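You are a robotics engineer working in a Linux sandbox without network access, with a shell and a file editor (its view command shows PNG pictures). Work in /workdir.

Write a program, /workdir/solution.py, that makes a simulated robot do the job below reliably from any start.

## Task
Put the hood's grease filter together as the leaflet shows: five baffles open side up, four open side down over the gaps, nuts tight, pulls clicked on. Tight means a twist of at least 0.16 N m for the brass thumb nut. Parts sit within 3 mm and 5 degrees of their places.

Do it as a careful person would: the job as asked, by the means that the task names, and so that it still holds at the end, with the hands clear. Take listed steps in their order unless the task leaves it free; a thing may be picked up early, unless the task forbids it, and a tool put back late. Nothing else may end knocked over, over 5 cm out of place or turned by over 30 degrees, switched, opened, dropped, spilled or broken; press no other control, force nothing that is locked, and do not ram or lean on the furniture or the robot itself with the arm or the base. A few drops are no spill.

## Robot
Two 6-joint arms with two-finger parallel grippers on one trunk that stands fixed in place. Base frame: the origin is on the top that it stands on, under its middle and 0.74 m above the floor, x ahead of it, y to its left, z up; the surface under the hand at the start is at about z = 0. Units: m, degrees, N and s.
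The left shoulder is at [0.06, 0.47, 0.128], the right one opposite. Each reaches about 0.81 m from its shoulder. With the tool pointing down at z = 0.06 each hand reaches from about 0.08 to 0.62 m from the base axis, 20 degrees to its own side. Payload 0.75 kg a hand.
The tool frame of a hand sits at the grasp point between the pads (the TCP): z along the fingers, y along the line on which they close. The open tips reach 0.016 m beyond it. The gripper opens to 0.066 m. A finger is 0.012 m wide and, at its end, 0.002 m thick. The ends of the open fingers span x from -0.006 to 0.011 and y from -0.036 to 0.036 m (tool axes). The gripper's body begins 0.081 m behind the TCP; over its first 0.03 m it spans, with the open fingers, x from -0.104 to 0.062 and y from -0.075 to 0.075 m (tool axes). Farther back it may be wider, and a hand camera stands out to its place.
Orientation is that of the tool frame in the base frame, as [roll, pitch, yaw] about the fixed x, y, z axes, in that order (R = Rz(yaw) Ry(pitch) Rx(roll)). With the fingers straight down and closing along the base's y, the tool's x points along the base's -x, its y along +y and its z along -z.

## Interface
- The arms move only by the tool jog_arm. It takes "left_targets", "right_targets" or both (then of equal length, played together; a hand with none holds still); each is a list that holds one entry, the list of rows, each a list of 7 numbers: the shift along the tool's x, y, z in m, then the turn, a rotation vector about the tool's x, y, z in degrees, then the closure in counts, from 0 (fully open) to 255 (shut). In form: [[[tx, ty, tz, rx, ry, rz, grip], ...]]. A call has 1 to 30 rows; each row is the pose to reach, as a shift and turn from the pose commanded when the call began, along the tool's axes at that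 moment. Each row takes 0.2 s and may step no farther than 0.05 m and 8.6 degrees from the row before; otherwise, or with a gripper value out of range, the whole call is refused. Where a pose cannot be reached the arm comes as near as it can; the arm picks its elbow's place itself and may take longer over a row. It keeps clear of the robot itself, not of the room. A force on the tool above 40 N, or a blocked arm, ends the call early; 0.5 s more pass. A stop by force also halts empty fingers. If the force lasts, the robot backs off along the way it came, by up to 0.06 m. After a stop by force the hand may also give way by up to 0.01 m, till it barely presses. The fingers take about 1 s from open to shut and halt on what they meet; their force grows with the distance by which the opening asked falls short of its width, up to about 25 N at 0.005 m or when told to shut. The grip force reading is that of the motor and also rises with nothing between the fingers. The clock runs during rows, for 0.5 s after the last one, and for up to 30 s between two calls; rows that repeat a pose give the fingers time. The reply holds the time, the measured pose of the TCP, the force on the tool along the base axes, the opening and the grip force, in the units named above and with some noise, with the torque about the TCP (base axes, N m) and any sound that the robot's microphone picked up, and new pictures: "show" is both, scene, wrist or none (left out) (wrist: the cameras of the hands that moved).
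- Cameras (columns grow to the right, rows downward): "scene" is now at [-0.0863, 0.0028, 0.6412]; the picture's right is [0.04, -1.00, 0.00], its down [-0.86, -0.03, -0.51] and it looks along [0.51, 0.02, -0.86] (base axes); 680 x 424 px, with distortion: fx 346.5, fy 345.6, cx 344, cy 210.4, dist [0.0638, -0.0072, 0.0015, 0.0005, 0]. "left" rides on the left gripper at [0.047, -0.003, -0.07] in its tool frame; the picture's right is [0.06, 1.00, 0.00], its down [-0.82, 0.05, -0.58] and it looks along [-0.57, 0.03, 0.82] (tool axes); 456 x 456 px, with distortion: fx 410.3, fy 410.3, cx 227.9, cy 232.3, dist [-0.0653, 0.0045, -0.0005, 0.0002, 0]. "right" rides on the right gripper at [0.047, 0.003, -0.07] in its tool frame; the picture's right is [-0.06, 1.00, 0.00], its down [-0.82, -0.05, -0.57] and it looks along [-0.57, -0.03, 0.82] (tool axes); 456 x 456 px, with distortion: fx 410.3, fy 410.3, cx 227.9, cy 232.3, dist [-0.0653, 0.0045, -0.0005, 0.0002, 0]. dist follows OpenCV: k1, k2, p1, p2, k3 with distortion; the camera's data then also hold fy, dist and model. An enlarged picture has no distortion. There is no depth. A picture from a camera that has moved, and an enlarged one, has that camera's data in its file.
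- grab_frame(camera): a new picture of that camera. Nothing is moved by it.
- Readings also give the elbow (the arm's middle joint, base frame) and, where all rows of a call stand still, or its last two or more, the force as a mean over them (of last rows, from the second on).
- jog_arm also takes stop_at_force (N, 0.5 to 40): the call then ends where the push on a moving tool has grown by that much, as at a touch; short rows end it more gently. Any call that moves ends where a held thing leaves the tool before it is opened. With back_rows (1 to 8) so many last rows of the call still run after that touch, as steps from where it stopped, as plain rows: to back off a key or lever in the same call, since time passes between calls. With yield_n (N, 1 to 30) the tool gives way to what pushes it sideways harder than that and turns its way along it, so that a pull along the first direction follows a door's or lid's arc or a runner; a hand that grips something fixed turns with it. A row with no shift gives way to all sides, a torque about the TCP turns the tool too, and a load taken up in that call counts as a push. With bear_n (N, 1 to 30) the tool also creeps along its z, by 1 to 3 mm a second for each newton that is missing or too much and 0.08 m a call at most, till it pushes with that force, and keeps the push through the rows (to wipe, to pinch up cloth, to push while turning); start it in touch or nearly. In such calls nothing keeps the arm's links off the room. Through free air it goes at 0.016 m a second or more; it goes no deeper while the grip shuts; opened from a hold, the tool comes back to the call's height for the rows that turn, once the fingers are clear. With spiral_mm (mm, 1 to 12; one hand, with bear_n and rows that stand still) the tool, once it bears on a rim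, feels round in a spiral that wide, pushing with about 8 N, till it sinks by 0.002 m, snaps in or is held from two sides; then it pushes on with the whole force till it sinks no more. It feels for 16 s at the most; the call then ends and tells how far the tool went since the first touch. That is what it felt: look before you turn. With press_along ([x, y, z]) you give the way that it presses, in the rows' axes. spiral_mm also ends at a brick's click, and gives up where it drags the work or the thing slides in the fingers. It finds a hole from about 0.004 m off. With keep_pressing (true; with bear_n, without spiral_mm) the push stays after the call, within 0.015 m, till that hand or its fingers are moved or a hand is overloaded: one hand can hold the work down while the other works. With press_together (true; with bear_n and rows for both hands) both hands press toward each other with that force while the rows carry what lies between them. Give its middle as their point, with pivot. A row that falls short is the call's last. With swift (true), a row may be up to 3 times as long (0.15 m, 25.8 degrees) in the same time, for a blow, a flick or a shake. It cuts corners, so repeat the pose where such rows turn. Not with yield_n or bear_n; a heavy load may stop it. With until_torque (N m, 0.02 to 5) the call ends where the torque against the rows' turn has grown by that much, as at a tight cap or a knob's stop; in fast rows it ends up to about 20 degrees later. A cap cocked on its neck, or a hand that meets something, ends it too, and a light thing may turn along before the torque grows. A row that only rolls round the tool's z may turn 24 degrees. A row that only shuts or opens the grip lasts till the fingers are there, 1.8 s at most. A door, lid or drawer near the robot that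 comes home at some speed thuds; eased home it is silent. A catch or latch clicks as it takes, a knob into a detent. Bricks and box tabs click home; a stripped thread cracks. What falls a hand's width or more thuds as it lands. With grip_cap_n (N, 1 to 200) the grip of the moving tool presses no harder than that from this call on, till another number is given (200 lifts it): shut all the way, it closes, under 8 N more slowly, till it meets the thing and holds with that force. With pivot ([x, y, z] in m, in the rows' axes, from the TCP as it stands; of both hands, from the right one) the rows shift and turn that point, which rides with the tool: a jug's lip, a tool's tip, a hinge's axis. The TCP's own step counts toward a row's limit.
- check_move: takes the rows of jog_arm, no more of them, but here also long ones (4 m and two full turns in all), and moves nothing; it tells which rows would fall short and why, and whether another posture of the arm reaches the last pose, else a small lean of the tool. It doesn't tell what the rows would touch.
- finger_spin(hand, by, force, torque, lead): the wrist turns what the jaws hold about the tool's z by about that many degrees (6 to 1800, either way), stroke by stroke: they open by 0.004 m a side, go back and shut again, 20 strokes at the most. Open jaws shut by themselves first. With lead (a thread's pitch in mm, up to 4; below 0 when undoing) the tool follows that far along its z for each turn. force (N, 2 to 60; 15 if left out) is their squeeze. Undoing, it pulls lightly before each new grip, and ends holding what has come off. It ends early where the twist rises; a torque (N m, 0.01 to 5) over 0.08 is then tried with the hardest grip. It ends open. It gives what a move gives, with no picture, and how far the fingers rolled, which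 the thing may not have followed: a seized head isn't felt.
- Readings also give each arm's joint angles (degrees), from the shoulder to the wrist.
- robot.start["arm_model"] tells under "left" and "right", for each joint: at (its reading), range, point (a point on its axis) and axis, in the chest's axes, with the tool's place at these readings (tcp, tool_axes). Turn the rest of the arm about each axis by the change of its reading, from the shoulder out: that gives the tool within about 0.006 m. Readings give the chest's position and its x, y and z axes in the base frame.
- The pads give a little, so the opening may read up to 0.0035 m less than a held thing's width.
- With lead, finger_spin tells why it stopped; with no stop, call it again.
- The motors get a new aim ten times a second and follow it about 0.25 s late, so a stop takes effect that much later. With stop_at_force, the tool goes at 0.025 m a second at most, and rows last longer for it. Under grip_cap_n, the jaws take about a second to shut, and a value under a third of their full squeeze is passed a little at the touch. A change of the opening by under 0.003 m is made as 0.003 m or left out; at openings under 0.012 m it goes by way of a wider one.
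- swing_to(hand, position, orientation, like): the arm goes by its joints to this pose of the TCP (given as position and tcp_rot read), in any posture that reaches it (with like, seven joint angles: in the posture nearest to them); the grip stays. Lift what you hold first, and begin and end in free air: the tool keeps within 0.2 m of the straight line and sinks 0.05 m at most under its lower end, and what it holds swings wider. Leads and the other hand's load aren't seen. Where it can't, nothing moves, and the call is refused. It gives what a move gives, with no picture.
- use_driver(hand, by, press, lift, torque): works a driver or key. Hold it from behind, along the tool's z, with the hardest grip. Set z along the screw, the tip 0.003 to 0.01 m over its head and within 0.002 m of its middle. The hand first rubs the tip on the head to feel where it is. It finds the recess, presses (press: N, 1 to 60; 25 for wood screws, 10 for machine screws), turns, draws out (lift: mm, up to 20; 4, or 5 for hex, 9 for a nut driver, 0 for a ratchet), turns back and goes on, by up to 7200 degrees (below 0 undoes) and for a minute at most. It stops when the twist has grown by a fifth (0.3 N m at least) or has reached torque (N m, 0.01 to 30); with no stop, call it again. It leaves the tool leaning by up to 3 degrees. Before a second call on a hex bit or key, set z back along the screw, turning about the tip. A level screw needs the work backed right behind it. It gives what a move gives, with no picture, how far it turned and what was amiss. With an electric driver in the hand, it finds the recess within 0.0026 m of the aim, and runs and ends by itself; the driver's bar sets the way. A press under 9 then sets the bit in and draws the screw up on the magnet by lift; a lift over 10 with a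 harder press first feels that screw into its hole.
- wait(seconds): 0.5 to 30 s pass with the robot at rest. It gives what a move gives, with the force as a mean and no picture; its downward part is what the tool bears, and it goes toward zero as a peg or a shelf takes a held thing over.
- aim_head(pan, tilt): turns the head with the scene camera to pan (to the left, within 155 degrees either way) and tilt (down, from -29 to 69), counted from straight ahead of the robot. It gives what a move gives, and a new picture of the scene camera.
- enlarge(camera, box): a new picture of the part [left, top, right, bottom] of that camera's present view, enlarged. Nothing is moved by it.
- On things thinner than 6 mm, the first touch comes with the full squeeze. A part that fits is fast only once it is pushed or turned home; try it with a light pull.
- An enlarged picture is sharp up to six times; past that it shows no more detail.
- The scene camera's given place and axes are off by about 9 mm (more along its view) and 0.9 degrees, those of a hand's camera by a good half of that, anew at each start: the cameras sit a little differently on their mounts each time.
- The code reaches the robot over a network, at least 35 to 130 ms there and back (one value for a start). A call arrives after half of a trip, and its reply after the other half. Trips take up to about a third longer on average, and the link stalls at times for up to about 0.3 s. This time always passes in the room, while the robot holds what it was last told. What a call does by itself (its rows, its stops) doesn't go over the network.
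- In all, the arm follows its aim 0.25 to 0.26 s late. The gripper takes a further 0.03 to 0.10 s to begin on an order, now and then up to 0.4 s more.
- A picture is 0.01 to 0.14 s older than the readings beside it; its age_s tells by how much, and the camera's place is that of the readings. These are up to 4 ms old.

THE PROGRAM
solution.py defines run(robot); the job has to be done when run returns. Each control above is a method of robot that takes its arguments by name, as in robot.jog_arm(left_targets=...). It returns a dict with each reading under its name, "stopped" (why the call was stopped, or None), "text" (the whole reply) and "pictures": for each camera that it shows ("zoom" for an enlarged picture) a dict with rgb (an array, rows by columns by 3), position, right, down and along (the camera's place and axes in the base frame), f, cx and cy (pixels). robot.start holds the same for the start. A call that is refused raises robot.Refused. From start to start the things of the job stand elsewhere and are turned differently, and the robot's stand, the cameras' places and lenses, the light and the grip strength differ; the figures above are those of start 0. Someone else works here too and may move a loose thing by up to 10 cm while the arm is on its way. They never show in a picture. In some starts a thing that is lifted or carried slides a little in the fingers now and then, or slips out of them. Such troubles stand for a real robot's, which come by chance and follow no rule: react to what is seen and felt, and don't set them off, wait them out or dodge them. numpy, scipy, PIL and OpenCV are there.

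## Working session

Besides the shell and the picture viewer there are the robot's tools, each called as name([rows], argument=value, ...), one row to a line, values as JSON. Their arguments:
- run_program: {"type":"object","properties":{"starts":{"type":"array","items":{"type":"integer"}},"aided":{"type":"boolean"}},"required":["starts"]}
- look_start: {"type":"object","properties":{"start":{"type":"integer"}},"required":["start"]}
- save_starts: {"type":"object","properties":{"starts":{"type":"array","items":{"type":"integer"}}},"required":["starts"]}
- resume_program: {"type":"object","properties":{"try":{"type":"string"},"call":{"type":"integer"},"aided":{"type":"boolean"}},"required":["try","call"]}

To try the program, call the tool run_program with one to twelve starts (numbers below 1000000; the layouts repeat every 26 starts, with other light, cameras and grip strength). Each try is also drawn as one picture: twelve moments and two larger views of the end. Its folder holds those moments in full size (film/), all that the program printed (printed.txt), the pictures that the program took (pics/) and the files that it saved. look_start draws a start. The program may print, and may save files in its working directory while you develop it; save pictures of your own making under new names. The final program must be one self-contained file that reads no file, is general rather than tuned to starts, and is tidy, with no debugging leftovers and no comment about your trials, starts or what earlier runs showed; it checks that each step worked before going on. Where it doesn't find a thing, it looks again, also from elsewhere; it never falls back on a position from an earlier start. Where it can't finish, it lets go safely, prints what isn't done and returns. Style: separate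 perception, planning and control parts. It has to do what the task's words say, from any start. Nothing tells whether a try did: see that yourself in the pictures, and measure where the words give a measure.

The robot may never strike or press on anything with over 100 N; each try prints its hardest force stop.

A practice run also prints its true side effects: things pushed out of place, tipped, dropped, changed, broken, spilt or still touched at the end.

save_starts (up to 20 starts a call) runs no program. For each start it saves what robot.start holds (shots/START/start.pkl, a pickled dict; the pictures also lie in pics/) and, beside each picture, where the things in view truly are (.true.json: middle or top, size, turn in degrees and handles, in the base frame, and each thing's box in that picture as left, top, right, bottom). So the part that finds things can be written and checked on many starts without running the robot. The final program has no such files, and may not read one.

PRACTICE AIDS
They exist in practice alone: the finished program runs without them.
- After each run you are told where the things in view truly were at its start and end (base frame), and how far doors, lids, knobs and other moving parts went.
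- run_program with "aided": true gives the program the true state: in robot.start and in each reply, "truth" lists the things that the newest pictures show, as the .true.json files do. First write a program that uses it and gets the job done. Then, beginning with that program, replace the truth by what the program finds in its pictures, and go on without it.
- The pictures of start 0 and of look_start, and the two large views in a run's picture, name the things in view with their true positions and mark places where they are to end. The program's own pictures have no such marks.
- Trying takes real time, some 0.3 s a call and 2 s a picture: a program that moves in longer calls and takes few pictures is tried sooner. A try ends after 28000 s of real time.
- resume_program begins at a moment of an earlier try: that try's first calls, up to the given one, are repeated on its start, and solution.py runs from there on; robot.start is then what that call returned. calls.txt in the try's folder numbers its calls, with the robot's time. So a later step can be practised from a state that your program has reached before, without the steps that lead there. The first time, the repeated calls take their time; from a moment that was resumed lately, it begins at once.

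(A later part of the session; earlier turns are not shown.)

```bash
cd /workdir; cat src/a_geometry.py src/b_models.py
```

```text
"""Assembles the cooker hood's grease filter with two arms.

Perception fits models of the parts to the pictures, and keeps one belief about the things and the robot's own errors.
Planning chooses the part, the hand, the grip and the path. Control carries out each step and checks its result.
The job goes through the leaflet's steps, and plans anew after every move and every setback.

Lengths are in metres, angles in radians unless a name says otherwise, and a pose is a 4 x 4 matrix.
"""
import collections
import contextlib
import copy
import functools
import itertools
import math

import cv2
import numpy as np
from scipy.optimize import linear_sum_assignment
from scipy.spatial import ConvexHull
from scipy.spatial.transform import Rotation

MM = 0.001
DEG = math.pi / 180
X, Y, Z = np.eye(3)
SIDES = ("left", "right")


# ======================================================================================
# Geometry
# ======================================================================================

def rot(vector):
    """Rotation matrix of a rotation vector."""
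    return cv2.Rodrigues(np.asarray(vector, float))[0]


def rotvec(matrix):
    return Rotation.from_matrix(matrix[:3, :3]).as_rotvec()


def pose(position=(0, 0, 0), rotation=None):
    result = np.eye(4)
    result[:3, 3] = position
    if rotation is not None:
        result[:3, :3] = rotation[:3, :3]
    return result


def shift(x=0.0, y=0.0, z=0.0):
    return pose((x, y, z))


def turn(axis, angle):
    return pose(rotation=rot(np.asarray(axis) * angle))


def flat(x, y, z, yaw):
    return pose((x, y, z), rot(Z * yaw))


def inv(t):
    return pose(-t[:3, :3].T @ t[:3, 3], t[:3, :3].T)


def nudge(six):
    """The small pose given by a shift and a rotation vector."""
    return pose(six[:3], rot(six[3:6]))


def offset(t):
    """Shift and rotation vector of a pose."""
    return np.r_[t[:3, 3], rotvec(t)]


def moved(t, six):
    """The pose shifted and turned about its own origin, along the world's axes."""
    return pose(t[:3, 3] + six[:3], rot(six[3:6]) @ t[:3, :3])


def gap(start, end):
    """What `moved` needs to get from one pose to the other."""
    return np.r_[end[:3, 3] - start[:3, 3], rotvec(end[:3, :3] @ start[:3, :3].T)]


def waypoints(poses, longest_shift, longest_turn):
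    """The poses after the first, with as many in between as keep each step within these lengths."""
    found = []
    for start, end in itertools.pairwise(poses):
        step = gap(start, end)
        count = math.ceil(max(norm(step[:3]) / longest_shift, norm(step[3:]) / longest_turn, 0.1))
        found += [moved(start, step * (k + 1) / count) for k in range(count)]
    return found


def about(point, t):
    """The same motion, with its turn made about a point."""
    return pose(point) @ t @ pose(-np.asarray(point))


def carry(t, points):
    """Points moved by a pose, or by each of a stack of poses."""
    return np.asarray(points, float) @ np.swapaxes(t[..., :3, :3], -1, -2) + t[..., None, :3, 3]


def norm(vector):
    return float(np.linalg.norm(vector))


def unit(vector):
    return np.asarray(vector, float) / norm(vector)


def wrap(angle, period=2 * math.pi):
    return (angle + period / 2) % period - period / 2


def heading(t):
    """Direction of a pose's x axis, seen from above."""
    return math.atan2(t[1, 0], t[0, 0])


def spread(shift_mm, turn_deg):
    """Six standard deviations; each argument is one number or three."""
    return np.r_[np.ones(3) * shift_mm * MM, np.ones(3) * turn_deg * DEG]


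def box(x, y, z):
    return np.array(list(itertools.product(x, y, z)), float)


def lathe(profile, x=0.0, y=0.0, sides=24):
    """Corners of an upright round body with the given (radius, height) rings."""
    angles = np.arange(sides) * 2 * math.pi / sides
    return np.array([[x + r * math.cos(a), y + r * math.sin(a), z] for r, z in profile for a in angles])


class Shape:
    """A union of convex solids (given by their corners, in mm), with points sampled along its edges."""

    def __init__(self, solids, holes=(), step=2.0):
        hulls = [ConvexHull(np.asarray(corners) * MM) for corners in solids]
        faces = [np.unique(hull.equations.round(7), axis=0) for hull in hulls]
        self.solids = [(planes, hull.points[hull.vertices]) for planes, hull in zip(faces, hulls)]
        self.corners = np.vstack([corners for _, corners in self.solids])
        self.triangles = np.vstack([hull.points[hull.simplices] for hull in hulls])
        self.planes = np.vstack(faces)
        self.first_plane = np.cumsum([0] + [len(f) for f in faces[:-1]])
        edges = [edge for hull in hulls for edge in self._hull_edges(hull, step * MM)]
        edges += [self._hole_edge(*hole) for hole in holes]
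        points, tangents, side_a, side_b, kind = (np.concatenate(column) for column in zip(*edges))
        edge = np.concatenate([np.full(len(e[0]), i) for i, e in enumerate(edges)])
        keep = (kind == self.RIM) | self._on_outline(points, tangents, kind)
        self.points, self.tangents, self.kind, self.edge = points[keep], tangents[keep], kind[keep], edge[keep]
        self.side_a, self.side_b = side_a[keep], side_b[keep]

    CREASE, ROUND, RIM = 0, 1, 2

    def _hull_edges(self, hull, step):
        for i, (triangle, neighbours) in enumerate(zip(hull.simplices, hull.neighbors)):
            for k, j in enumerate(neighbours):
                a, b = hull.equations[i, :3], hull.equations[j, :3]
                if j < i or a @ b > 0.9999:
                    continue
                start, end = hull.points[np.delete(triangle, k)]
                count = max(1, round(norm(end - start) / step))
                points = start + np.outer((np.arange(count) + 0.5) / count, end - start)
                kind = self.ROUND if a @ b > math.cos(32 * DEG) else self.CREASE
                yield (points, *(np.tile(v, (count, 1)) for v in (unit(end - start), a, b)), np.full(count, kind))

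    def _hole_edge(self, x, y, z, radius, facing):
        angles = np.arange(16) * math.pi / 8
        tangents = np.c_[-np.sin(angles), np.cos(angles), np.zeros(16)]
        normals = np.tile(Z * facing, (16, 1))
        return lathe([(radius, z)], x, y, 16) * MM, tangents, normals, normals, np.full(16, self.RIM)

    def _on_outline(self, points, tangents, kind):
        """False where an edge of one solid is buried in the union or lies in one of its faces."""
        u = np.cross(tangents, unit([0.31, 0.57, 0.76]))
        u /= np.linalg.norm(u, axis=1, keepdims=True)
        v = np.cross(tangents, u)
        angles = np.arange(12) * math.pi / 6 + 0.05
        filled = sum((self.distance(points + 0.1 * MM * (u * math.cos(a) + v * math.sin(a))) < 0).astype(int)
                     for a in angles)
        return np.where(kind == self.ROUND, filled <= 6, (filled != 6) & (filled < 12))

    def joined(self, pieces):
        """The edges and faces of this shape together with those of other (shape, pose) pieces."""
        whole = copy.copy(self)
        for shape, place in pieces:
            rotation, normals = place[:3, :3].T, shape.planes[:, :3] @ place[:3, :3].T
            added = dict(points=carry(place, shape.points), tangents=shape.tangents @ rotation,
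                         side_a=shape.side_a @ rotation, side_b=shape.side_b @ rotation,
                         kind=shape.kind, edge=shape.edge + whole.edge.max() + 1,
                         planes=np.c_[normals, shape.planes[:, 3] - normals @ place[:3, 3]],
                         first_plane=shape.first_plane + len(whole.planes))
            for name, values in added.items():
                setattr(whole, name, np.concatenate([getattr(whole, name), values]))
        return whole

    @functools.cache
    def skin(self, step):
        """The corners, and points all over the surface about a step apart."""
        points = []
        for a, b, c in self.triangles:
            shares = np.linspace(0, 1, math.ceil(2 * max(norm(b - a), norm(c - a), norm(c - b)) / step) + 1)
            u, v = (grid.reshape(-1, 1) for grid in np.meshgrid(shares, shares))
            points.append(a + u * (b - a) + u * v * (c - b))
        points = np.vstack(points)
        return np.vstack([self.corners, points[np.unique(points // step, axis=0, return_index=True)[1]]])

    def distance(self, points):
        """A lower bound of the distance from the surface; negative inside."""
        heights = points @ self.planes[:, :3].T + self.planes[:, 3]
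        return np.maximum.reduceat(heights, self.first_plane, axis=1).min(axis=1)

    def hides(self, eye, points, margin=-0.12 * MM):
        """Whether the shape, grown by the margin, lies between the eye and each point."""
        at_eye = self.planes[:, :3] @ eye + self.planes[:, 3] - margin
        slope = (points - eye) @ self.planes[:, :3].T
        slope[np.abs(slope) < 1e-12] = 1e-12
        crossing = -at_eye / slope
        enter = np.maximum.reduceat(np.where(slope < 0, crossing, 0.0), self.first_plane, axis=1)
        leave = np.minimum.reduceat(np.where(slope > 0, crossing, 1.0), self.first_plane, axis=1)
        return (np.maximum(enter, 0.0) < np.minimum(leave, 1.0)).any(axis=1)

    def facing(self, eye):
        """Indices of the edge points that can show to an eye, before hiding is considered."""
        towards = eye - self.points
        a, b = (towards * self.side_a).sum(axis=1) > 0, (towards * self.side_b).sum(axis=1) > 0
        return np.flatnonzero(np.where(self.kind == self.ROUND, a != b, a | b))
# ======================================================================================
# Models of the parts and of the robot
# ======================================================================================

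def frame_solids():
    """The frame, with its origin on the table under its middle and x along the baffles."""
    for s in (1, -1):
        yield box((s * 106.7, s * 136), (-144, 144), (0, 28))
        yield box((-106.7, 106.7), (s * 126.2, s * 144), (0, 28))
        yield box((s * 89, s * 106.7), (-126.2, 126.2), (0, 4))
        yield lathe([(3, 28), (3, 38)], 0, s * 135, 16)
        for y in (-100, 100):
            yield lathe([(3, 28), (3, 49)], s * 121, y, 16)
        for k in range(-4, 5):
            y, foot = 24 * k, 21.7 if k % 2 else 4
            yield np.vstack([box((s * 99, s * 106.7), (y - 2.75, y + 2.75), (foot, 25)),
                             box((s * 100.5, s * 106.7), (y - 1.2, y + 1.2), (28.1,))])
            if k % 2:
                yield box((s * 91, s * 106.7), (y - 5.8, y + 5.8), (4, foot))


def baffle_solids():
    """A baffle with its open side up: two walls and a web with a notch in each end."""
    yield box((-97.3, 97.3), (-3.3, 3.3), (-7, -6))
    for s in (1, -1):
        yield box((-105, 105), (s * 15, s * 16), (-7, 7))
        yield box((-105, 105), (s * 3.3, s * 15), (-7, -6))


FRAME = Shape(frame_solids())
BAFFLE = Shape(baffle_solids())
BAFFLE_ON_SIDE = Shape(carry(turn(X, math.pi / 2), solid) for solid in baffle_solids())
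BAR = Shape([box((-144, 144), (-18, 18), (-3, 3))],
            holes=[(x, 0, 3 * face, 3.35, face) for x in (-100, 100) for face in (1, -1)])
NUT = Shape([lathe([(12.7, -3.2), (12.7, 5.5), (11.75, 6.5)]), lathe([(8, -6.5), (8, -3.2)])],
            holes=[(0, 0, 6.5, 3.2, 1), (0, 0, -6.5, 3.2, -1)])
PULL = Shape([lathe([(12.3, 1), (12.3, 9.5), (10, 12.3), (7, 13.6), (3, 14)]), lathe([(5.7, -3), (5.7, 1)]),
              lathe([(7.8, -14), (7.8, -8), (5.7, -3)])])
LEAFLET = Shape([[(x, y, z) for y in (-210, 210) for x, z in ((0, 0), (102, 279), (104, 0))]], step=6)
BACKDROP = Shape([[(x, y, z) for y in (-222, 222) for x, z in ((-10, 0), (95, 290), (170, 290), (170, 0))],
                  box((165, 400), (-900, 900), (0, 900))], step=300)
MAT = Shape([box((-152, 152), (-149, 149), (0, 9))], step=4)
BAR_RESTS = Shape([box((x - 7, x + 7), (-23, 23), (-12, -3)) for x in (-60, 60)], step=50)

HOUSING, CAMERA_MOUNT = box((-32, 32), (-75, 75), (-115, -81)), box((32, 62), (-15, 15), (-110, -58))
GRIPPER = Shape([HOUSING, CAMERA_MOUNT, box((-104, -32), (-25, 25), (-111, -81)),
                 box((-126, -32), (-25, 25), (-150, -111)), box((-35, 35), (-35, 35), (-235, -115))], step=12)
LINK = Shape([box((-32, 32), (-28, 28), (0, 300))], step=30)
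ARM_BASE = Shape([np.vstack([box((-103, 103), (-43, 43), (0, 12)), box((-43, 43), (-103, 103), (0, 12))]),
                  lathe([(70, 0), (70, 170)], sides=12), box((-205, 0), (-70, 70), (0, 70))], step=100)
HEAD_POLE = Shape([lathe([(55, 0), (55, 700)], sides=12)], step=300)
FINGER_TIP = 18 * MM
FINGER_MIDDLE = 4 * MM
PINCH = np.array([FINGER_MIDDLE, 0, FINGER_TIP - 6 * MM])
FULL_OPENING = 66 * MM


@functools.cache
def fingers(opening_mm):
    sections = ((18, (-1.3, 9.2), (0, 1.5)), (-50, (-25.5, 25), (6.8, 25)), (-81, (-25.5, 28), (10, 34)))
    return Shape([[(x, s * (opening_mm / 2 + y), z) for z, xs, ys in sections for x in xs for y in ys]
                  for s in (1, -1)], step=8)


@functools.cache
def finger_faces(opening_mm):
    """The outlines of the fingers' inner faces, which the hand's own camera sees."""
    corners = ((-1.3, -0.1, 16), (9.2, -0.1, 16), (20.3, 7, -50), (-25.5, 6.7, -50))
    return Shape([[(x, s * (opening_mm / 2 + y), z) for x, y, z in corners] for s in (1, -1)])


@functools.cache
def hand_probes(opening_mm):
    """Points all over the fingers and the gripper; those near the fingertips lie closer together."""
    fine = fingers(opening_mm).skin(4 * MM)
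    return np.vstack([fine[fine[:, 2] > -28 * MM], fingers(opening_mm).skin(20 * MM), GRIPPER.skin(25 * MM)])


HAND_CORNERS = np.vstack([HOUSING * MM, CAMERA_MOUNT * MM, fingers(40).corners])


class Kind:
    """A sort of thing: its shape, the turns that leave it unchanged, how it can lie, and how it can be held.

    The first two `rests` are the likely ones; it is put down in one of the `lays`.
    A grip is the tool's pose in the part's axes; the fingers close along the part's y, over `width`.
    `ends` are the points by which a misfit is measured, and `outlines` the rectangles that it shows from above.
    """

    def __init__(self, name, count, shape, symmetries, rests, ends, outlines=(), width=0.0, mass=0.0, grips=(),
                 lays=(np.eye(4),)):
        self.name, self.count, self.shape, self.width, self.mass = name, count, shape, width * MM, mass
        self.symmetries, self.rests, self.grips, self.lays = np.array(symmetries), rests, np.array(grips), lays
        self.ends, self.outlines = np.array(ends) * MM, np.array(outlines) * MM
        self.is_round, self.is_long = not outlines, bool(outlines and mass)

    def resting(self, rest, x, y, level, yaw=0.0):
        """The pose in which it lies in this way on a level surface."""
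        return flat(x, y, level - carry(rest, self.shape.corners)[:, 2].min(), yaw) @ rest


def grip_at(x, z, depth, approach_deg):
    """The grip whose fingertips reach `depth` beyond a point of the part (mm), coming from that far off its z."""
    return (shift(x * MM, 0, z * MM) @ turn(Y, math.pi + approach_deg * DEG)
            @ shift(-FINGER_MIDDLE, 0, depth * MM - FINGER_TIP))


def both_ends(x):
    return [(-x, 0, 0), (x, 0, 0)]


UPRIGHT, INVERTED = np.eye(4), turn(X, math.pi)
SPINS = [turn(Z, k * 15 * DEG) for k in range(24)]
HALF_TURNS = SPINS[::12]
LEANS, ALL_ROUND = range(-30, 31, 10), np.arange(-180, 180, 7.5)

FRAMES = Kind("frame", 1, FRAME, [UPRIGHT], [UPRIGHT], both_ends(121), [(272, 288), (213.4, 252.4)], width=36.5,
              grips=[flat(-117.7 * MM, y * MM, 0, yaw * DEG) @ grip_at(0, 23, 6, lean)
                     for y in (-48, 0, 48) for yaw in (90, -90) for lean in LEANS])
MATS = Kind("mat", 2, MAT, HALF_TURNS, [UPRIGHT], both_ends(150), [(304, 298)])
LEAFLETS = Kind("leaflet", 1, LEAFLET, [UPRIGHT], [UPRIGHT], both_ends(50), [(104, 420)])
ROLLS = [turn(X, angle * DEG) for angle in (0, 180, 28, -28, 152, -152)]
BAFFLES = Kind("baffle", 9, BAFFLE, HALF_TURNS, ROLLS, both_ends(105), [(210, 32)], width=32, mass=0.05, lays=ROLLS[:2],
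               grips=[grip_at(x, 0, 5, side + lean) for side in (0, 180) for x in range(-75, 76, 15) for lean in LEANS])
# A baffle that has fallen on its side is taken across its height and put down leaning, so that it settles on its web.
EDGEWISE = Kind("baffle", 0, BAFFLE_ON_SIDE, [UPRIGHT, turn(Y, math.pi)], ROLLS, both_ends(105), [(210, 14)], width=14,
                mass=0.05, lays=[spin @ turn(X, -30 * DEG) for spin in HALF_TURNS],
                grips=[s @ grip_at(x, 16, 11, lean) for s in HALF_TURNS for x in range(-45, 46, 15) for lean in LEANS])
BARS = Kind("clamp bar", 2, BAR, HALF_TURNS + [s @ INVERTED for s in HALF_TURNS], [UPRIGHT], both_ends(100),
            [(288, 36)], width=36, mass=0.15,
            grips=[grip_at(x, 0, 4.5, lean) for x in (-36, -12, 12, 36) for lean in LEANS])
NUTS = Kind("thumb nut", 4, NUT, SPINS, [UPRIGHT, INVERTED] + [s @ turn(Y, 55 * DEG) for s in SPINS[::3]],
            [(0, 0, -6.5)], width=25, mass=0.03, grips=[grip_at(0, 0.5, 5, approach) for approach in ALL_ROUND])
PULLS = Kind("pull", 2, PULL, SPINS, [UPRIGHT, INVERTED] + [s @ turn(Y, 90 * DEG) for s in SPINS[::3]],
             [(0, 0, -14)], width=24, mass=0.01, grips=[grip_at(0, 5, 7, approach) for approach in ALL_ROUND])
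KINDS = (FRAMES, LEAFLETS, BARS, MATS, BAFFLES, NUTS, PULLS)


class Seat:
    """A part's place in the frame.

    Merely laid on, the part rests `proud` above it. From `entry` above that, it may meet the frame on its way down.
    If it stays more than `caught` too high, it has come to rest on something else.
    """

    def __init__(self, name, kind, place_mm, rotation, entry_mm, caught_mm, proud_mm=0.0):
        self.name, self.kind = name, kind
        self.entry, self.caught, self.proud = entry_mm * MM, caught_mm * MM, proud_mm * MM
        self.place = pose(np.array(place_mm) * MM, rotation)
        self.thing, self.done, self.turns = None, False, 0.0

    def above(self, height):
        """The part's pose in the frame's axes, this far above where it rests when laid on."""
        return shift(z=self.proud + height) @ self.place

    def admits(self, aside, above):
        """Whether a part that is this far off lies in the seat."""
        return aside < max(self.caught, 4 * MM) and above < self.caught

    def take(self, thing):
        """Notes that a part lies in the seat. That is all, unless it has to be fastened."""
        self.thing, self.done = thing, not self.proud


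def leaflet_steps():
    """The seats of each step of the leaflet, in its order."""
    return [[Seat("lower baffle", BAFFLES, (0, y, 11), UPRIGHT, 24, 9) for y in range(-96, 97, 48)],
            [Seat("upper baffle", BAFFLES, (0, y, 17), INVERTED, 19, 3.5) for y in range(-72, 73, 48)],
            [Seat("clamp bar", BARS, (x, 0, 31), turn(Z, 90 * DEG), 21, 4.5) for x in (-121, 121)],
            [Seat("thumb nut", NUTS, (x, y, 40.5), UPRIGHT, 8.5, 4, 6.5) for x in (-121, 121) for y in (-100, 100)],
            [Seat("pull", PULLS, (0, y, 42), UPRIGHT, 9, 4, 1) for y in (-135, 135)]]


class Linkage:
    """An arm's geometry. Its joints are waist, shoulder, elbow, forearm roll, wrist pitch and wrist roll."""

    UPPER_ARM, FOREARM, HAND = 0.3059, 0.3, 0.2
    WAIST_INWARD, WAIST_OUTWARD = 75.5 * DEG, 63.5 * DEG
    STRAIGHTEST, WELL_BENT = 16 * DEG, 34 * DEG

    def __init__(self, shoulder):
        self.shoulder = np.asarray(shoulder, float)
        self.outward = math.copysign(1, shoulder[1])
        waist = sorted([self.outward * self.WAIST_OUTWARD, -self.outward * self.WAIST_INWARD])
        self.lowest = np.r_[waist[0], -88 * DEG, self.STRAIGHTEST, np.radians([-170, 14, -172])]
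        self.highest = np.r_[waist[1], np.radians([78, 162, 170, 122, 172])]

    def links(self, joints):
        """Poses of the upper arm at the shoulder, the forearm at the elbow, and the tool."""
        waist, shoulder, elbow, twist, pitch, roll = joints
        upper = rot(Z * waist) @ rot(Y * shoulder)
        fore = upper @ rot(Y * elbow)
        hand = fore @ rot(Z * twist) @ rot(Y * pitch) @ rot(Z * roll)
        middle = self.shoulder + self.UPPER_ARM * upper[:, 2]
        return (pose(self.shoulder, upper), pose(middle, fore),
                pose(middle + self.FOREARM * fore[:, 2] + self.HAND * hand[:, 2], hand))

    def tool(self, joints):
        return self.links(joints)[2]

    def solve(self, tool):
        """Joint angles, elbow up, for a tool pose or a stack of them; the elbow is straight if it is too far."""
        x, y, z = np.moveaxis(tool[..., :3, 3] - self.HAND * tool[..., :3, 2] - self.shoulder, -1, 0)
        a, b = self.UPPER_ARM, self.FOREARM
        waist = np.arctan2(y, x)
        elbow = np.arccos(np.clip((x * x + y * y + z * z - a * a - b * b) / (2 * a * b), -1, 1))
        shoulder = np.arctan2(np.hypot(x, y), z) - np.arctan2(b * np.sin(elbow), a + b * np.cos(elbow))
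        outward = np.stack([np.cos(waist), np.sin(waist), 0 * waist], axis=-1)
        c, s = np.cos(shoulder + elbow)[..., None], np.sin(shoulder + elbow)[..., None]
        m = np.stack([c * outward - s * Z, np.cross(Z, outward), s * outward + c * Z], axis=-2) @ tool[..., :3, :3]
        return np.stack([waist, shoulder, elbow, np.arctan2(m[..., 1, 2], m[..., 0, 2]),
                         np.arccos(np.clip(m[..., 2, 2], -1, 1)), np.arctan2(m[..., 2, 1], -m[..., 2, 0])], axis=-1)

    def leeway(self, joints):
        """How far each joint is from the nearer end of its range."""
        return np.minimum(joints - self.lowest, self.highest - joints)

    def weight_torques(self, joints, load):
        """What the arm's own weight and a load at the fingers (kg) ask of each joint, in N m."""
        upper, fore, tool = self.links(joints)
        elbow, tip = fore[:3, 3], tool[:3, 3]
        wrist = tip - self.HAND * tool[:3, 2]
        masses = [(0.8, (self.shoulder + elbow) / 2), (0.9, (elbow + wrist) / 2), (0.9, (wrist + tip) / 2), (load, tip)]
        pitch_axis = fore[:3, :3] @ rot(Z * joints[3]) @ Y
        axes = [(self.shoulder, upper[:3, 1], 0), (elbow, upper[:3, 1], 1),
                (wrist, fore[:3, 2], 2), (wrist, pitch_axis, 2)]
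        torques = [sum(9.81 * mass * np.cross(Z, centre - point) @ axis for mass, centre in masses[first:])
                   for point, axis, first in axes]
        return np.r_[0.0, torques, 0.0]
```

```bash
cd /workdir; cat src/c_fit.py src/d_belief.py
```

```text
# ======================================================================================
# Perception: fitting shapes to pictures
# ======================================================================================

def edge_field(log_picture):
    """Edge strength between 0 and 1 at each pixel, as a vector at twice the angle of the edge's normal."""
    smooth = cv2.GaussianBlur(log_picture, (0, 0), 0.9)
    gx, gy = (cv2.Sobel(smooth, cv2.CV_32F, dx, 1 - dx, scale=0.125) for dx in (1, 0))
    xx, yy, xy = (cv2.GaussianBlur((a * b).mean(axis=2), (0, 0), 0.9) for a, b in ((gx, gx), (gy, gy), (gx, gy)))
    floor = 4 * float(np.median(xx + yy)) + 0.012 ** 2
    return np.dstack([xx - yy, 2 * xy]) / (xx + yy + floor)[..., None]


class View:
    """One picture with its lens and the camera pose that the robot reports for it."""

    def __init__(self, picture):
        self.rgb = np.ascontiguousarray(picture["rgb"])
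        self.size = np.array(self.rgb.shape[1::-1])
        self.focal = np.array([picture["f"], picture.get("fy", picture["f"])], float)
        self.centre = np.array([picture["cx"], picture["cy"]], float) - 0.5
        self.lens = np.array(picture.get("dist", np.zeros(5)), float)
        axes = np.c_[picture["right"], picture["down"], picture["along"]]
        self.reported = pose(picture["position"], Rotation.from_matrix(axes).as_matrix())
        self.log = np.log(self.rgb.astype(np.float32) + 20.0)
        self._maps = {}

    def project(self, points):
        """Pixels of points given in the camera's axes."""
        xy = points[:, :2] / np.maximum(points[:, 2:], 1e-3)
        if self.lens.any():
            k1, k2, p1, p2, _ = self.lens
            x, y = np.clip(xy, -2.0, 2.0).T
            r2 = x * x + y * y
            radial = 1 + k1 * r2 + k2 * r2 * r2
            xy = np.c_[x * radial + 2 * p1 * x * y + p2 * (r2 + 2 * x * x),
                       y * radial + 2 * p2 * x * y + p1 * (r2 + 2 * y * y)]
        return xy * self.focal + self.centre

    def contains(self, pixels, border=3):
        return ((pixels >= border) & (pixels <= self.size - 1 - border)).all(axis=1)

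    def edge_map(self, blur):
        if 0 not in self._maps:
            self._maps[0] = edge_field(self.log)
        if blur not in self._maps:
            self._maps[blur] = cv2.GaussianBlur(self._maps[0], (0, 0), blur)
        return self._maps[blur]

    def edge_profiles(self, pixels, normals, reach):
        """Strength of steps and thin lines across each pixel, at half-pixel offsets along its normal."""
        across = np.arange(-reach - 3, reach + 3.1, 0.5)
        along = np.array([-2.0, -1.0, 0.0, 1.0, 2.0])
        grid = (pixels[:, None, None] + across[None, None, :, None] * normals[:, None, None]
                + along[None, :, None, None] * (normals[:, ::-1] * [-1, 1])[:, None, None])
        grid = grid.reshape(len(pixels), -1, 2).astype(np.float32)
        values = cv2.remap(self.log, grid, None, cv2.INTER_LINEAR, borderMode=cv2.BORDER_REPLICATE)
        values = values.reshape(len(pixels), len(along), -1, 3).mean(axis=1)
        s = np.arange(-3, 3.1, 0.5) / 0.9
        odd, even = s * np.exp(-s * s / 2), (1 - s * s) * np.exp(-s * s / 2)
        even -= even.mean()
        windows = np.lib.stride_tricks.sliding_window_view(values, len(s), axis=1)
        energy = (windows @ odd) ** 2 + 0.8 * (windows @ even) ** 2
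        return across[6:-6], np.sqrt(energy.mean(axis=2)) / odd.clip(0).sum()


class Fit:
    """Lays the edges of a shape on a picture.

    `place` gives the shape's pose in the camera's axes from six unknowns of zero mean and unit deviation, and
    `blockers` gives from them the (shape, pose, margin) of whatever may hide it. `support` is the share of the
    edges that were found, `extent` tells how much of the shape was in sight, and `merit` weighs both for
    comparing fits. `pinned` is the support of the edges that run across the shape's length, if enough of them show.
    Given a pose to `start` from, it only refines that; given unknowns to search `around`, it stays near those.
    """

    MOST_POINTS, BY_CHANCE, CELL = 500, 0.38, 24

    def __init__(self, view, shape, place, blockers, start=None, around=None):
        self.view, self.shape, self.place, self.blockers = view, shape, place, blockers
        self.unknowns, self.information = np.zeros(6) if around is None else around, np.zeros((6, 6))
        self.support = self.extent = self.pinned = 0.0
        if start is not None:
            back = inv(place(self.unknowns))
            slopes = np.array([offset(back @ place(step)) for step in np.eye(6)])
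            self.unknowns = np.linalg.lstsq(slopes.T, offset(back @ start), rcond=None)[0]
        elif self._choose():
            self._search(np.inf if around is None else self.CELL / 2)
        if self._choose():
            for reach in (5, 4, 3, 2, 2, 2):
                self._refine(reach)
            across = self.weight * (np.abs(shape.tangents[self.chosen, 0]) < 0.7)
            self.pinned = self.found @ across / across.sum() if across.sum() > 5 else 0.0
        self.merit = (self.support - self.BY_CHANCE) * self.extent - 0.7 * float(self.unknowns @ self.unknowns)
        self.fitted = place(self.unknowns)

    def _in_picture(self, in_camera):
        """The edge points that face the camera and lie in its picture, their pixels and their directions there."""
        shape, view = self.shape, self.view
        index = shape.facing(inv(in_camera)[:3, 3])
        points = carry(in_camera, shape.points[index])
        pixels = view.project(points)
        ahead = view.project(points + MM * shape.tangents[index] @ in_camera[:3, :3].T) - pixels
        good = view.contains(pixels) & (points[:, 2] > 0.02)
        good &= np.linalg.norm(ahead, axis=1) > 0.3 * MM * view.focal[0] / np.maximum(points[:, 2], 0.02)
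        return index[good], pixels[good], np.arctan2(ahead[good, 1], ahead[good, 0])

    def _unhidden(self, in_camera, index):
        """Which of these edge points are hidden neither by the shape itself nor by anything else."""
        points = self.shape.points[index]
        shown = ~self.shape.hides(inv(in_camera)[:3, 3], points)
        for other, placed, margin in self.in_the_way:
            to_other = inv(placed)
            shown[shown] = ~other.hides(to_other[:3, 3], carry(to_other @ in_camera, points[shown]), margin)
        return shown

    def _choose(self):
        """Picks the edge points that should be visible, and tells whether there are enough."""
        in_camera, self.in_the_way = self.place(self.unknowns), self.blockers(self.unknowns)
        index, pixels, angles = self._in_picture(in_camera)
        cells = np.c_[pixels // 5, angles % math.pi // 0.8, self.shape.edge[index]]
        index = index[np.unique(cells, axis=0, return_index=True)[1]]
        index = np.random.default_rng(0).permutation(index)[:3 * self.MOST_POINTS]
        self.chosen = index[self._unhidden(in_camera, index)][:self.MOST_POINTS]
        edges = self.shape.edge[self.chosen]
        self.weight = np.bincount(edges, minlength=1)[edges] ** -0.4
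        self.extent = float(self.weight.sum())
        return len(self.chosen) >= 6

    def best_slide(self):
        """The fitted pose, slid along the shape's length to where it matches the picture best."""
        weights, scores = np.bincount(self.shape.edge)[self.shape.edge] ** -0.4, []
        for coarse in np.arange(-64, 65, 8) * MM:
            in_camera = self.fitted @ shift(coarse)
            index, _, angles = self._in_picture(in_camera)
            shown = self._unhidden(in_camera, index)
            index, angles = index[shown], angles[shown]
            for fine in np.arange(-4, 4, 0.5) * MM if len(index) else ():
                pixels = self.view.project(carry(in_camera @ shift(fine), self.shape.points[index]))
                field = cv2.remap(self.view.edge_map(1.0), pixels[None].astype(np.float32), None, cv2.INTER_LINEAR)[0]
                strength = -field[:, 0] * np.cos(2 * angles) - field[:, 1] * np.sin(2 * angles)
                score = weights[index] @ ((strength - 0.3) * self.view.contains(pixels))
                scores.append((score - abs(coarse + fine) / (30 * MM), coarse + fine))
        return self.fitted @ shift(max(scores, default=(0, 0))[1])

    def widen(self):
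        """Searches anew, cell by cell of the picture as far as the doubt reaches, and keeps the best result."""
        if len(self.chosen) >= 6:
            gains, modes = self._gains(self._linearise()[2])
            cells = [step * np.arange(-(3 // step), 3 // step + 1) for step in self.CELL / gains[-2:]]
            others = [Fit(self.view, self.shape, self.place, self.blockers, around=modes[:, -2:] @ cell)
                      for cell in itertools.product(*cells) if norm(cell) < 3]
            vars(self).update(vars(max([self, *others], key=lambda fit: fit.merit)))

    def pixels(self, unknowns, ahead=0.0):
        points = self.shape.points[self.chosen] + ahead * self.shape.tangents[self.chosen]
        return self.view.project(carry(self.place(unknowns), points))

    def _linearise(self):
        """Pixels of the chosen points, their edge normals, and how the pixels move with the unknowns."""
        pixels = self.pixels(self.unknowns)
        along = self.pixels(self.unknowns, 0.1 * MM) - pixels
        normals = along[:, ::-1] * [-1, 1] / (np.linalg.norm(along, axis=1, keepdims=True) + 1e-12)
        slopes = np.stack([self.pixels(self.unknowns + step) - pixels for step in np.eye(6) * 0.01], axis=2) / 0.01
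        return pixels, normals, slopes

    @staticmethod
    def _gains(slopes):
        """By how many pixels the shape moves with each independent change of the unknowns, and those changes."""
        slopes = slopes.reshape(-1, 6)
        gains, modes = np.linalg.eigh(2 * slopes.T @ slopes / len(slopes))
        return np.sqrt(gains.clip(1e-9)), modes

    def _search(self, reach, tries=1200):
        """Coarse to fine random search for the place where most edge points meet edges of their direction."""
        random = np.random.default_rng(1)
        pixels, normals, slopes = self._linearise()
        nx, ny = normals.T
        direction = (np.c_[nx * nx - ny * ny, 2 * nx * ny] * self.weight[:, None] / self.extent).astype(np.float32)
        gains, modes = self._gains(slopes)
        slopes = slopes.reshape(-1, 6)

        def scores(steps, blur):
            grid = (pixels.ravel() + (steps - self.unknowns) @ slopes.T).astype(np.float32).reshape(len(steps), -1, 2)
            found = cv2.remap(self.view.edge_map(blur), grid, None, cv2.INTER_LINEAR).reshape(len(steps), -1)
            return found @ direction.ravel() * max(1.0, blur / 2) - 0.004 * (steps ** 2).sum(axis=1)

        steps = np.vstack([np.zeros(6), random.normal(size=(2 * tries, 6))]) * np.minimum(1, reach / gains)
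        steps = self.unknowns + steps @ modes.T
        for blur in [b for b in (14, 9, 6, 4, 4, 2.5, 2.5) if b < 0.45 * min(gains.max(), reach)] + [1.5, 1.5, 1.0]:
            best = steps[np.argsort(-scores(steps, blur))[:tries // 20]]
            parents = best[(len(best) * random.random(tries) ** 2).astype(int)]
            scale = np.minimum(0.6, blur / gains) * random.uniform(0.2, 1.1, (tries, 1))
            steps = np.vstack([best, parents + (random.normal(size=parents.shape) * scale) @ modes.T])
        self.unknowns = steps[np.argmax(scores(steps, 1.0))]

    def _refine(self, reach):
        """One robust least-squares step towards the nearest strong edges."""
        pixels, normals, slopes = self._linearise()
        offsets, strength = self.view.edge_profiles(pixels, normals, reach + 1)
        middle = strength[:, 1:-1]
        peak = (middle >= strength[:, :-2]) & (middle > strength[:, 2:])
        merit = peak * middle / (middle + 0.08) * np.exp(-0.5 * (offsets[1:-1] / (0.7 * reach)) ** 2)
        row, best = np.arange(len(pixels)), merit.argmax(axis=1)
        before, at, after = (strength[row, best + k] for k in range(3))
        misses = offsets[best + 1] + 0.25 * ((before - after) / (before - 2 * at + after - 1e-9)).clip(-1, 1)
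        weights = self.weight * peak[row, best] * at ** 2 / (at ** 2 + 0.045 ** 2) * self.view.contains(pixels, 1)
        self.found = weights * (np.abs(misses) < 1.6) / self.weight
        self.support = float(self.found @ self.weight / self.extent)
        rows, step = np.einsum("ni,nik->nk", normals, slopes), np.zeros(6)
        for _ in range(4):
            robust = weights / (1 + ((misses - rows @ step) / (0.45 * reach)) ** 2) / 1.3 ** 2
            self.information = rows.T @ (rows * robust[:, None])
            step = np.linalg.solve(self.information + np.eye(6), rows.T @ (robust * misses) - self.unknowns)
        self.unknowns = self.unknowns + step
# ======================================================================================
# Perception: what the robot believes about itself and the things
# ======================================================================================

class Belief:
    """A Kalman filter over the small errors of every calibration and pose, kept in blocks of six."""

    def __init__(self):
        self.mean, self.covariance = np.zeros(0), np.zeros((0, 0))

    def add(self, deviations):
        block = np.arange(6) + len(self.mean)
        self.mean, self.covariance = np.pad(self.mean, (0, 6)), np.pad(self.covariance, (0, 6))
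        self.loosen(block, deviations)
        return block

    def loosen(self, block, deviations, axes=np.eye(3)):
        """Adds doubt along and about the given axes."""
        modes = np.kron(np.eye(2), axes) * deviations
        self.covariance[np.ix_(block, block)] += modes @ modes.T

    def fade(self, block, keep, deviations):
        """Keeps a share of what is known of a block and replaces the rest by fresh uncertainty."""
        self.mean[block] *= keep
        self.covariance[block] *= keep
        self.covariance[:, block] *= keep
        self.loosen(block, deviations * math.sqrt(1 - keep ** 2))

    def modes(self, body, other):
        """The six independent changes of the state that make up the doubt about one body's pose in another's axes."""
        index = np.union1d(body.unknowns, other.unknowns)
        back = inv(inv(other.pose()) @ body.pose())
        slopes = np.zeros((6, len(self.mean)))
        for i in index:
            state = self.mean.copy()
            state[i] += 1e-5
            slopes[:, i] = offset(back @ inv(other.pose(state)) @ body.pose(state)) * [1, 1, 1, 0.1, 0.1, 0.1] / 1e-5
        variances, directions = np.linalg.eigh(slopes @ self.covariance @ slopes.T)
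        return self.covariance @ slopes.T @ directions / np.sqrt(variances.clip(1e-14))

    def fit(self, view, camera, body, shape, blockers, start=None):
        """Fits a body's shape to a picture, within the present doubt.

        `blockers` gives, for a state, the (shape, pose, margin) of whatever may hide the body.
        """
        modes = self.modes(body, camera)

        def place(unknowns):
            state = self.mean + modes @ unknowns
            return inv(camera.pose(state)) @ body.pose(state)

        def in_the_way(unknowns):
            state = self.mean + modes @ unknowns
            to_camera = inv(camera.pose(state))
            return [(other, to_camera @ placed, margin) for other, placed, margin in blockers(state)]

        fit = Fit(view, shape, place, in_the_way, start)
        fit.modes = modes
        return fit

    def accept(self, fit):
        self.mean = self.mean + fit.modes @ fit.unknowns
        self.covariance -= fit.modes @ (np.eye(6) - np.linalg.inv(np.eye(6) + fit.information)) @ fit.modes.T


class Body:
    """Something whose pose, on a parent or in the room, is known up to one block of the belief."""

    def __init__(self, belief, parent, nominal, deviations):
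        self.belief, self.parent, self.nominal = belief, parent, nominal
        self.block = belief.add(deviations)

    def put(self, parent, nominal, deviations):
        """Starts afresh from a pose in the parent's axes."""
        self.parent, self.nominal = parent, nominal
        self.belief.fade(self.block, 0.0, deviations)

    def loosen(self, deviations):
        """Adds doubt along and about its own axes."""
        self.belief.loosen(self.block, deviations)

    def slip(self, distance):
        """Moves it along its own x axis."""
        self.nominal = pose(self.local()[:3, 0] * distance) @ self.nominal

    @property
    def unknowns(self):
        return np.r_[self.block, self.parent.unknowns] if self.parent else self.block

    def local(self, state=None):
        return self.nominal @ nudge((self.belief.mean if state is None else state)[self.block])

    def pose(self, state=None):
        return self.parent.pose(state) @ self.local(state) if self.parent else self.local(state)


class Hand:
    """Where an arm's tool truly is, given what its motors read: the arm's base, its joints' zeros and its
    camera all sit a little off, and some slack changes with the posture."""

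    BASE, CAMERA = spread(5, 0.4), spread((3, 3, 6), 0.35)
    ZEROS, SLACK = np.radians([1.5, 1.5, 1.5, 3.5, 2.5, 3.5]), np.radians([0.07, 0.08, 0.08, 0.15, 0.15, 0.15])

    def __init__(self, belief, side, start):
        self.belief, self.side = belief, side
        shoulder = np.add(start["chest position"], start["arm_model"][side]["point"][1])
        self.linkage = Linkage(shoulder)
        self.base = Body(belief, None, pose(shoulder), self.BASE)
        self.zeros, self.slack = belief.add(self.ZEROS), belief.add(self.SLACK)
        self.camera = Body(belief, self, np.eye(4), self.CAMERA)
        self.unknowns = np.r_[self.base.block, self.zeros, self.slack]
        self.mounts = []
        self.joints = None
        self.read(start)

    def forget(self):
        """Drops all that has been learnt about how the arm and its camera stand."""
        self.belief.fade(self.base.block, 0.0, self.BASE)
        self.belief.fade(self.zeros, 0.0, self.ZEROS)
        self.belief.fade(self.camera.block, 0.0, self.CAMERA)

    def read(self, reply):
        """Takes over the readings of a reply."""
        angles = Rotation.from_euler("xyz", reply[self.side + "_tcp_rot"], degrees=True)
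        self.reading = pose(reply[self.side + "_position"], angles.as_matrix())
        self.opening = reply[self.side + "_gripper_width"]
        self._move_to(self.linkage.solve(self.reading))

    def read_view(self, view):
        """Takes the posture from the pose that came with the hand's picture, which is finer than the reading."""
        self.mounts.append(offset(inv(self.reading) @ view.reported))
        self.camera.nominal = nudge(np.median(self.mounts, axis=0))
        self._move_to(self.linkage.solve(view.reported @ inv(self.camera.nominal)))

    def _move_to(self, joints):
        if self.joints is not None:
            self.belief.fade(self.slack, math.exp(-norm(joints - self.joints) / (40 * DEG)), self.SLACK)
        self.joints = joints

    def _stand(self, state):
        return self.base.pose(state) @ pose(-self.linkage.shoulder)

    def links(self, joints, state=None):
        """True poses of the upper arm, the forearm and the tool at these readings."""
        state = self.belief.mean if state is None else state
        stand = self._stand(state)
        return [stand @ link for link in self.linkage.links(joints + state[self.zeros] + state[self.slack])]

    def pose(self, state=None):
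        return self.links(self.joints, state)[2]

    def solids(self, joints, state=None):
        """The (shape, pose) of the arm's pieces, with the fingers first."""
        upper, fore, tool = self.links(joints, state)
        return [(fingers(round(self.opening / MM)), tool), (GRIPPER, tool), (LINK, fore), (LINK, upper)]

    def joints_for(self, target):
        """The readings at which the tool truly has this pose (or each of a stack), whether or not they are possible."""
        state = self.belief.mean
        joints = self.linkage.solve(inv(self._stand(state)) @ target)
        joints = np.where(joints[..., 2:3] == 0, joints, joints - state[self.zeros] - state[self.slack])
        return wrap(joints)

    def leeway(self, target):
        """How far each joint stays inside its range at this pose, or at each of a stack."""
        return self.linkage.leeway(self.joints_for(target))

    def leaned(self, target, ease=0.0):
        """The pose, leaning about the fingertips towards the shoulder as far as is needed to reach it.

        It leans by up to `ease` to keep the elbow well bent, since a straight arm is a soft one.
        """
        if self.joints_for(target)[2] > (Linkage.WELL_BENT if ease else Linkage.STRAIGHTEST):
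            return target
        axis = unit(np.cross(-target[:3, 2], self.linkage.shoulder - target[:3, 3]))
        tips, angles = carry(target, [PINCH])[0], np.arange(0, 50, 0.25) * DEG
        poses = np.array([about(tips, turn(axis, angle)) @ target for angle in angles])
        least_bend = np.where(angles < ease, Linkage.WELL_BENT, Linkage.STRAIGHTEST)
        return poses[np.argmax(self.joints_for(poses)[:, 2] > least_bend)]

    def upright(self, point, roll=0.0):
        """The tool's pose with the fingertips round a point, as upright as can be, at this reading of its roll."""
        tool = self.leaned(pose(point + FINGER_TIP * Z, turn(Y, math.pi)), 5 * DEG)
        tool = self.links(np.r_[self.joints_for(tool)[:5], roll])[2]
        return pose(point - FINGER_TIP * tool[:3, 2], tool)
```

```bash
cd /workdir; cat src/e_eyes.py
```

```text
# ======================================================================================
# Perception: the bench and the things on it
# ======================================================================================

class Thing(Body):
    """The frame, a part, a mat or the leaflet. Its parent is the hand that holds it or the frame that it sits in.

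    It is `pinned` once its ends have been seen. `sureness` is the merit by which its way up beat the other one.
    """

    def __init__(self, belief, kind):
        super().__init__(belief, None, np.eye(4), spread(0, 0))
        self.kind, self.found, self.pinned, self.sureness, self.setbacks = kind, False, False, 0.0, 0

    @property
    def shape(self):
        return self.kind.shape

    def set_loose(self, place, deviations):
        """Starts afresh from a pose in the room; the doubt is along its heading, across it and upward."""
        self.put(None, place, spread(0, 0))
        self.belief.loosen(self.block, deviations, place[:3, :3].T @ rot(Z * heading(place)))

    def misfit(self, target):
        """How far its ends are from those at a target pose: the most sideways, and the highest."""
        misses = carry(self.pose(), self.kind.ends) - carry(target, self.kind.ends)
        return float(np.hypot(misses[:, 0], misses[:, 1]).max()), float(misses[:, 2].max())


class Relief:
    """The height of whatever stands on the table, as a grid."""

    CELL = 1.5 * MM
    CORNER, SIZE = np.array([-0.24, -0.9]), np.array([760, 1200])

    def __init__(self, solids):
        self.tight = np.zeros(self.SIZE, np.float32)
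        for shape, place in solids:
            for planes, corners in shape.solids:
                normals = planes[:, :3] @ place[:3, :3].T
                self._add(normals, planes[:, 3] - normals @ place[:3, 3], carry(place, corners))
        self.roomy = cv2.dilate(self.tight, np.ones((5, 5)))

    def _cells(self, points):
        return ((points[..., :2] - self.CORNER) / self.CELL + 0.5).astype(int).clip(0, self.SIZE - 1)

    def _add(self, normals, offsets, corners):
        low, high = self._cells(corners.min(axis=0) - self.CELL), self._cells(corners.max(axis=0) + self.CELL) + 1
        xs, ys = (self.CORNER[k] + self.CELL * np.arange(low[k], high[k]) for k in (0, 1))
        offsets = offsets - 0.6 * self.CELL * np.hypot(normals[:, 0], normals[:, 1])
        room = -(xs[:, None, None] * normals[:, 0] + ys[:, None] * normals[:, 1] + offsets)
        up = normals[:, 2] > 1e-4
        top = (room[..., up] / normals[up, 2]).min(axis=2)
        inside = (room[..., ~up] >= top[..., None] * normals[~up, 2]).all(axis=2)
        window = self.tight[low[0]:high[0], low[1]:high[1]]
        np.maximum(window, np.where(inside, np.minimum(top, corners[:, 2].max()), 0), out=window)

    def under(self, points, roomy=False):
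        """The heights at these points; `roomy` counts in what stands a few millimetres beside them."""
        cells = self._cells(points)
        return (self.roomy if roomy else self.tight)[cells[..., 0], cells[..., 1]]

    def headroom(self, points, roomy=False):
        """How far the lowest of each set of points stays above it."""
        return (points[..., 2] - self.under(points, roomy)).min(axis=-1)


class Bench:
    """Everything that is known about the robot's arms and what stands around them."""

    def __init__(self, start):
        self.belief = Belief()
        self.hands = {side: Hand(self.belief, side, start) for side in SIDES}
        self.things = [Thing(self.belief, kind) for kind in KINDS for _ in range(kind.count)]
        self.frame, self.leaflet = self.things[:2]
        self.fixtures = [(HEAD_POLE, np.eye(4))]
        self.fixtures += [(ARM_BASE, shift(*hand.linkage.shoulder[:2])) for hand in self.hands.values()]

    def found(self):
        return [thing for thing in self.things if thing.found]

    def missing(self, kind):
        """The things not found that may turn out to be of this kind."""
        return [thing for thing in self.things if thing.kind.name == kind.name and not thing.found]

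    def loose(self, kind):
        return [thing for thing in self.found() if thing.kind is kind and thing.parent is None]

    def held(self, side):
        return next((thing for thing in self.found() if thing.parent is self.hands[side]), None)

    def relief(self, without=()):
        """The relief of all that is not held. The leaflet counts with a margin and with the wall behind it."""
        standing = [thing for thing in self.found() if thing not in without and not isinstance(thing.parent, Hand)]
        return Relief(self.fixtures + [(BACKDROP if thing is self.leaflet else thing.shape, thing.pose())
                                       for thing in standing])


class Eyes:
    """Takes pictures and corrects the belief by them."""

    PINNED = 0.7

    def __init__(self, link, bench):
        self.link, self.bench, self.belief, self.hands = link, bench, bench.belief, bench.hands
        self.wide = View(link.reply["pictures"]["scene"])
        self.head = Body(self.belief, None, self.wide.reported, spread((4.5, 4.5, 8), 0.6))
        for side, hand in self.hands.items():
            hand.read_view(View(link.reply["pictures"][side]))

    def from_hand(self, side):
        hand = self.hands[side]
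        view = View(self.link.call("grab_frame", camera=side)["pictures"][side])
        hand.read_view(view)
        view.camera = hand.camera
        return view

    def aim_head(self, point):
        x, y, z = point - self.head.pose()[:3, 3]
        pan, tilt = math.atan2(point[1], point[0] + 0.12) / DEG, math.atan2(-z, math.hypot(x, y)) / DEG
        self.wide = View(self.link.call("aim_head", pan=pan, tilt=min(tilt, 68.0))["pictures"]["scene"])
        self.head.nominal = self.wide.reported

    def from_head(self, points, border=0.02):
        """An enlarged picture of the head's camera that holds these points."""
        if not self.wide.contains(self.wide.project(carry(inv(self.head.pose()), points)), 15).all():
            self.aim_head(points.mean(axis=0))
        local = carry(inv(self.head.pose()), points)
        pixels = self.wide.project(local)
        half = np.ptp(pixels, axis=0) / 2 + border * self.wide.focal / local[:, 2].mean()
        half = np.clip((half / self.wide.size).max(), 1 / 12, 0.45) * self.wide.size
        middle = np.clip((pixels.min(axis=0) + pixels.max(axis=0)) / 2, half, self.wide.size - half)
        corners = np.r_[middle - half, middle + half].round().astype(int).tolist()
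        view = View(self.link.call("enlarge", camera="scene", box=corners)["pictures"]["zoom"])
        self.head.nominal, view.camera = view.reported, self.head
        return view

    def blockers(self, view, thing, state=None):
        """The (shape, pose, margin) of whatever may hide a thing in a picture."""
        found = [(other.shape, other.pose(state), -0.12 * MM) for other in self.bench.found()
                 if thing not in (other, other.parent) and other.kind is not MATS]
        for hand in self.hands.values():
            solids = hand.solids(hand.joints, state)
            found.append((*solids[0], 1.5 * MM))
            if view.camera is not hand.camera:
                found += [(*solid, 5 * MM) for solid in solids[1:]]
        return found

    def fit(self, view, thing, doubt=np.zeros(6), start=None):
        """Fits a thing to a picture, together with the parts that sit in it.

        For this fit alone, the thing is supposed to be in more doubt, and to have slipped along its length as far
        as a `start` pose in the camera's axes.
        """
        before = thing.nominal, self.belief.covariance.copy()
        if start is not None:
            thing.slip((inv(thing.pose()) @ view.camera.pose() @ start)[0, 3])
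        thing.loosen(doubt)
        shape = thing.shape.joined([(part.shape, part.local()) for part in self.bench.found() if part.parent is thing])
        fit = self.belief.fit(view, view.camera, thing, shape, functools.partial(self.blockers, view, thing), start)
        fit.supposed, fit.doubt = (thing.nominal, self.belief.covariance), doubt
        thing.nominal, self.belief.covariance = before
        return fit

    def pin(self, view, thing, fit):
        """The fit of a long part whose ends don't show where they should, made anew wherever along it they do."""
        if not thing.kind.is_long or thing.parent is self.bench.frame or fit.pinned > 0.8 or fit.support < 0.35:
            return fit
        other = self.fit(view, thing, fit.doubt + spread((1.5, 0, 0), 0), fit.best_slide())
        other.merit -= 5 * thing.pinned
        return other if other.pinned > self.PINNED and other.merit > fit.merit else fit

    def learn(self, thing, fit):
        thing.nominal, self.belief.covariance = fit.supposed
        self.belief.accept(fit)
        thing.pinned = thing.pinned or fit.pinned > self.PINNED

    def see(self, view, thing, least, *jumps):
        """Whether the picture shows the thing about where it is believed to be; if so, the belief learns from it.

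        With `jumps`, the thing may also have moved by about one of them since it was last seen, and a long part
        any way along its length.
        """
        fit = self.fit(view, thing)
        if jumps:
            fit = self.pin(view, thing, fit)
            if fit.support < 0.85 and fit.extent > (45 if thing.kind is FRAMES else 0):
                others = [self.fit(view, thing, jump * [not thing.kind.is_long, 1, 1, 1, 1, 1]) for jump in jumps]
                other = max(others, key=lambda fit: fit.merit)
                if other.merit > fit.merit + 0.8 * math.sqrt(other.extent):
                    fit = self.pin(view, thing, other)
        if fit.support >= least:
            self.learn(thing, fit)
        return fit.support >= least

    def see_from_afar(self, view, thing, least):
        """Like `see` for a camera whose own place may still be far from known."""
        fit = self.fit(view, thing)
        if fit.support < 0.78:
            fit.widen()
        if fit.support >= least:
            self.learn(thing, fit)
        return fit.support >= least

    def see_in_all(self, views, thing, least, jump):
        """Like `see` with several pictures, which have to show together that the thing has moved."""
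        start, accounts = (self.belief.mean, self.belief.covariance), []
        for doubt, order in ((0 * jump, views), (jump, views), (jump, views[::-1])):
            self.belief.mean, self.belief.covariance = (array.copy() for array in start)
            thing.loosen(doubt)
            fits = []
            for view in order:
                fits.append(self.fit(view, thing))
                if fits[-1].support >= least:
                    self.learn(thing, fits[-1])
            merit = sum(fit.merit for fit in fits) - 0.8 * doubt.any() * math.sqrt(sum(fit.extent for fit in fits))
            accounts.append((merit, max(fit.support for fit in fits), self.belief.mean, self.belief.covariance))
        _, support, self.belief.mean, self.belief.covariance = max(accounts, key=lambda account: account[0])
        return support >= least

    def see_fingers(self, view, side):
        """Finds where the hand's camera sits by the outline of the empty fingers."""
        hand = self.hands[side]
        fit = self.belief.fit(view, hand.camera, hand, finger_faces(round(hand.opening / MM)), lambda state: [])
        if fit.support >= 0.7:
            self.belief.accept(fit)
        return fit.support >= 0.7
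```

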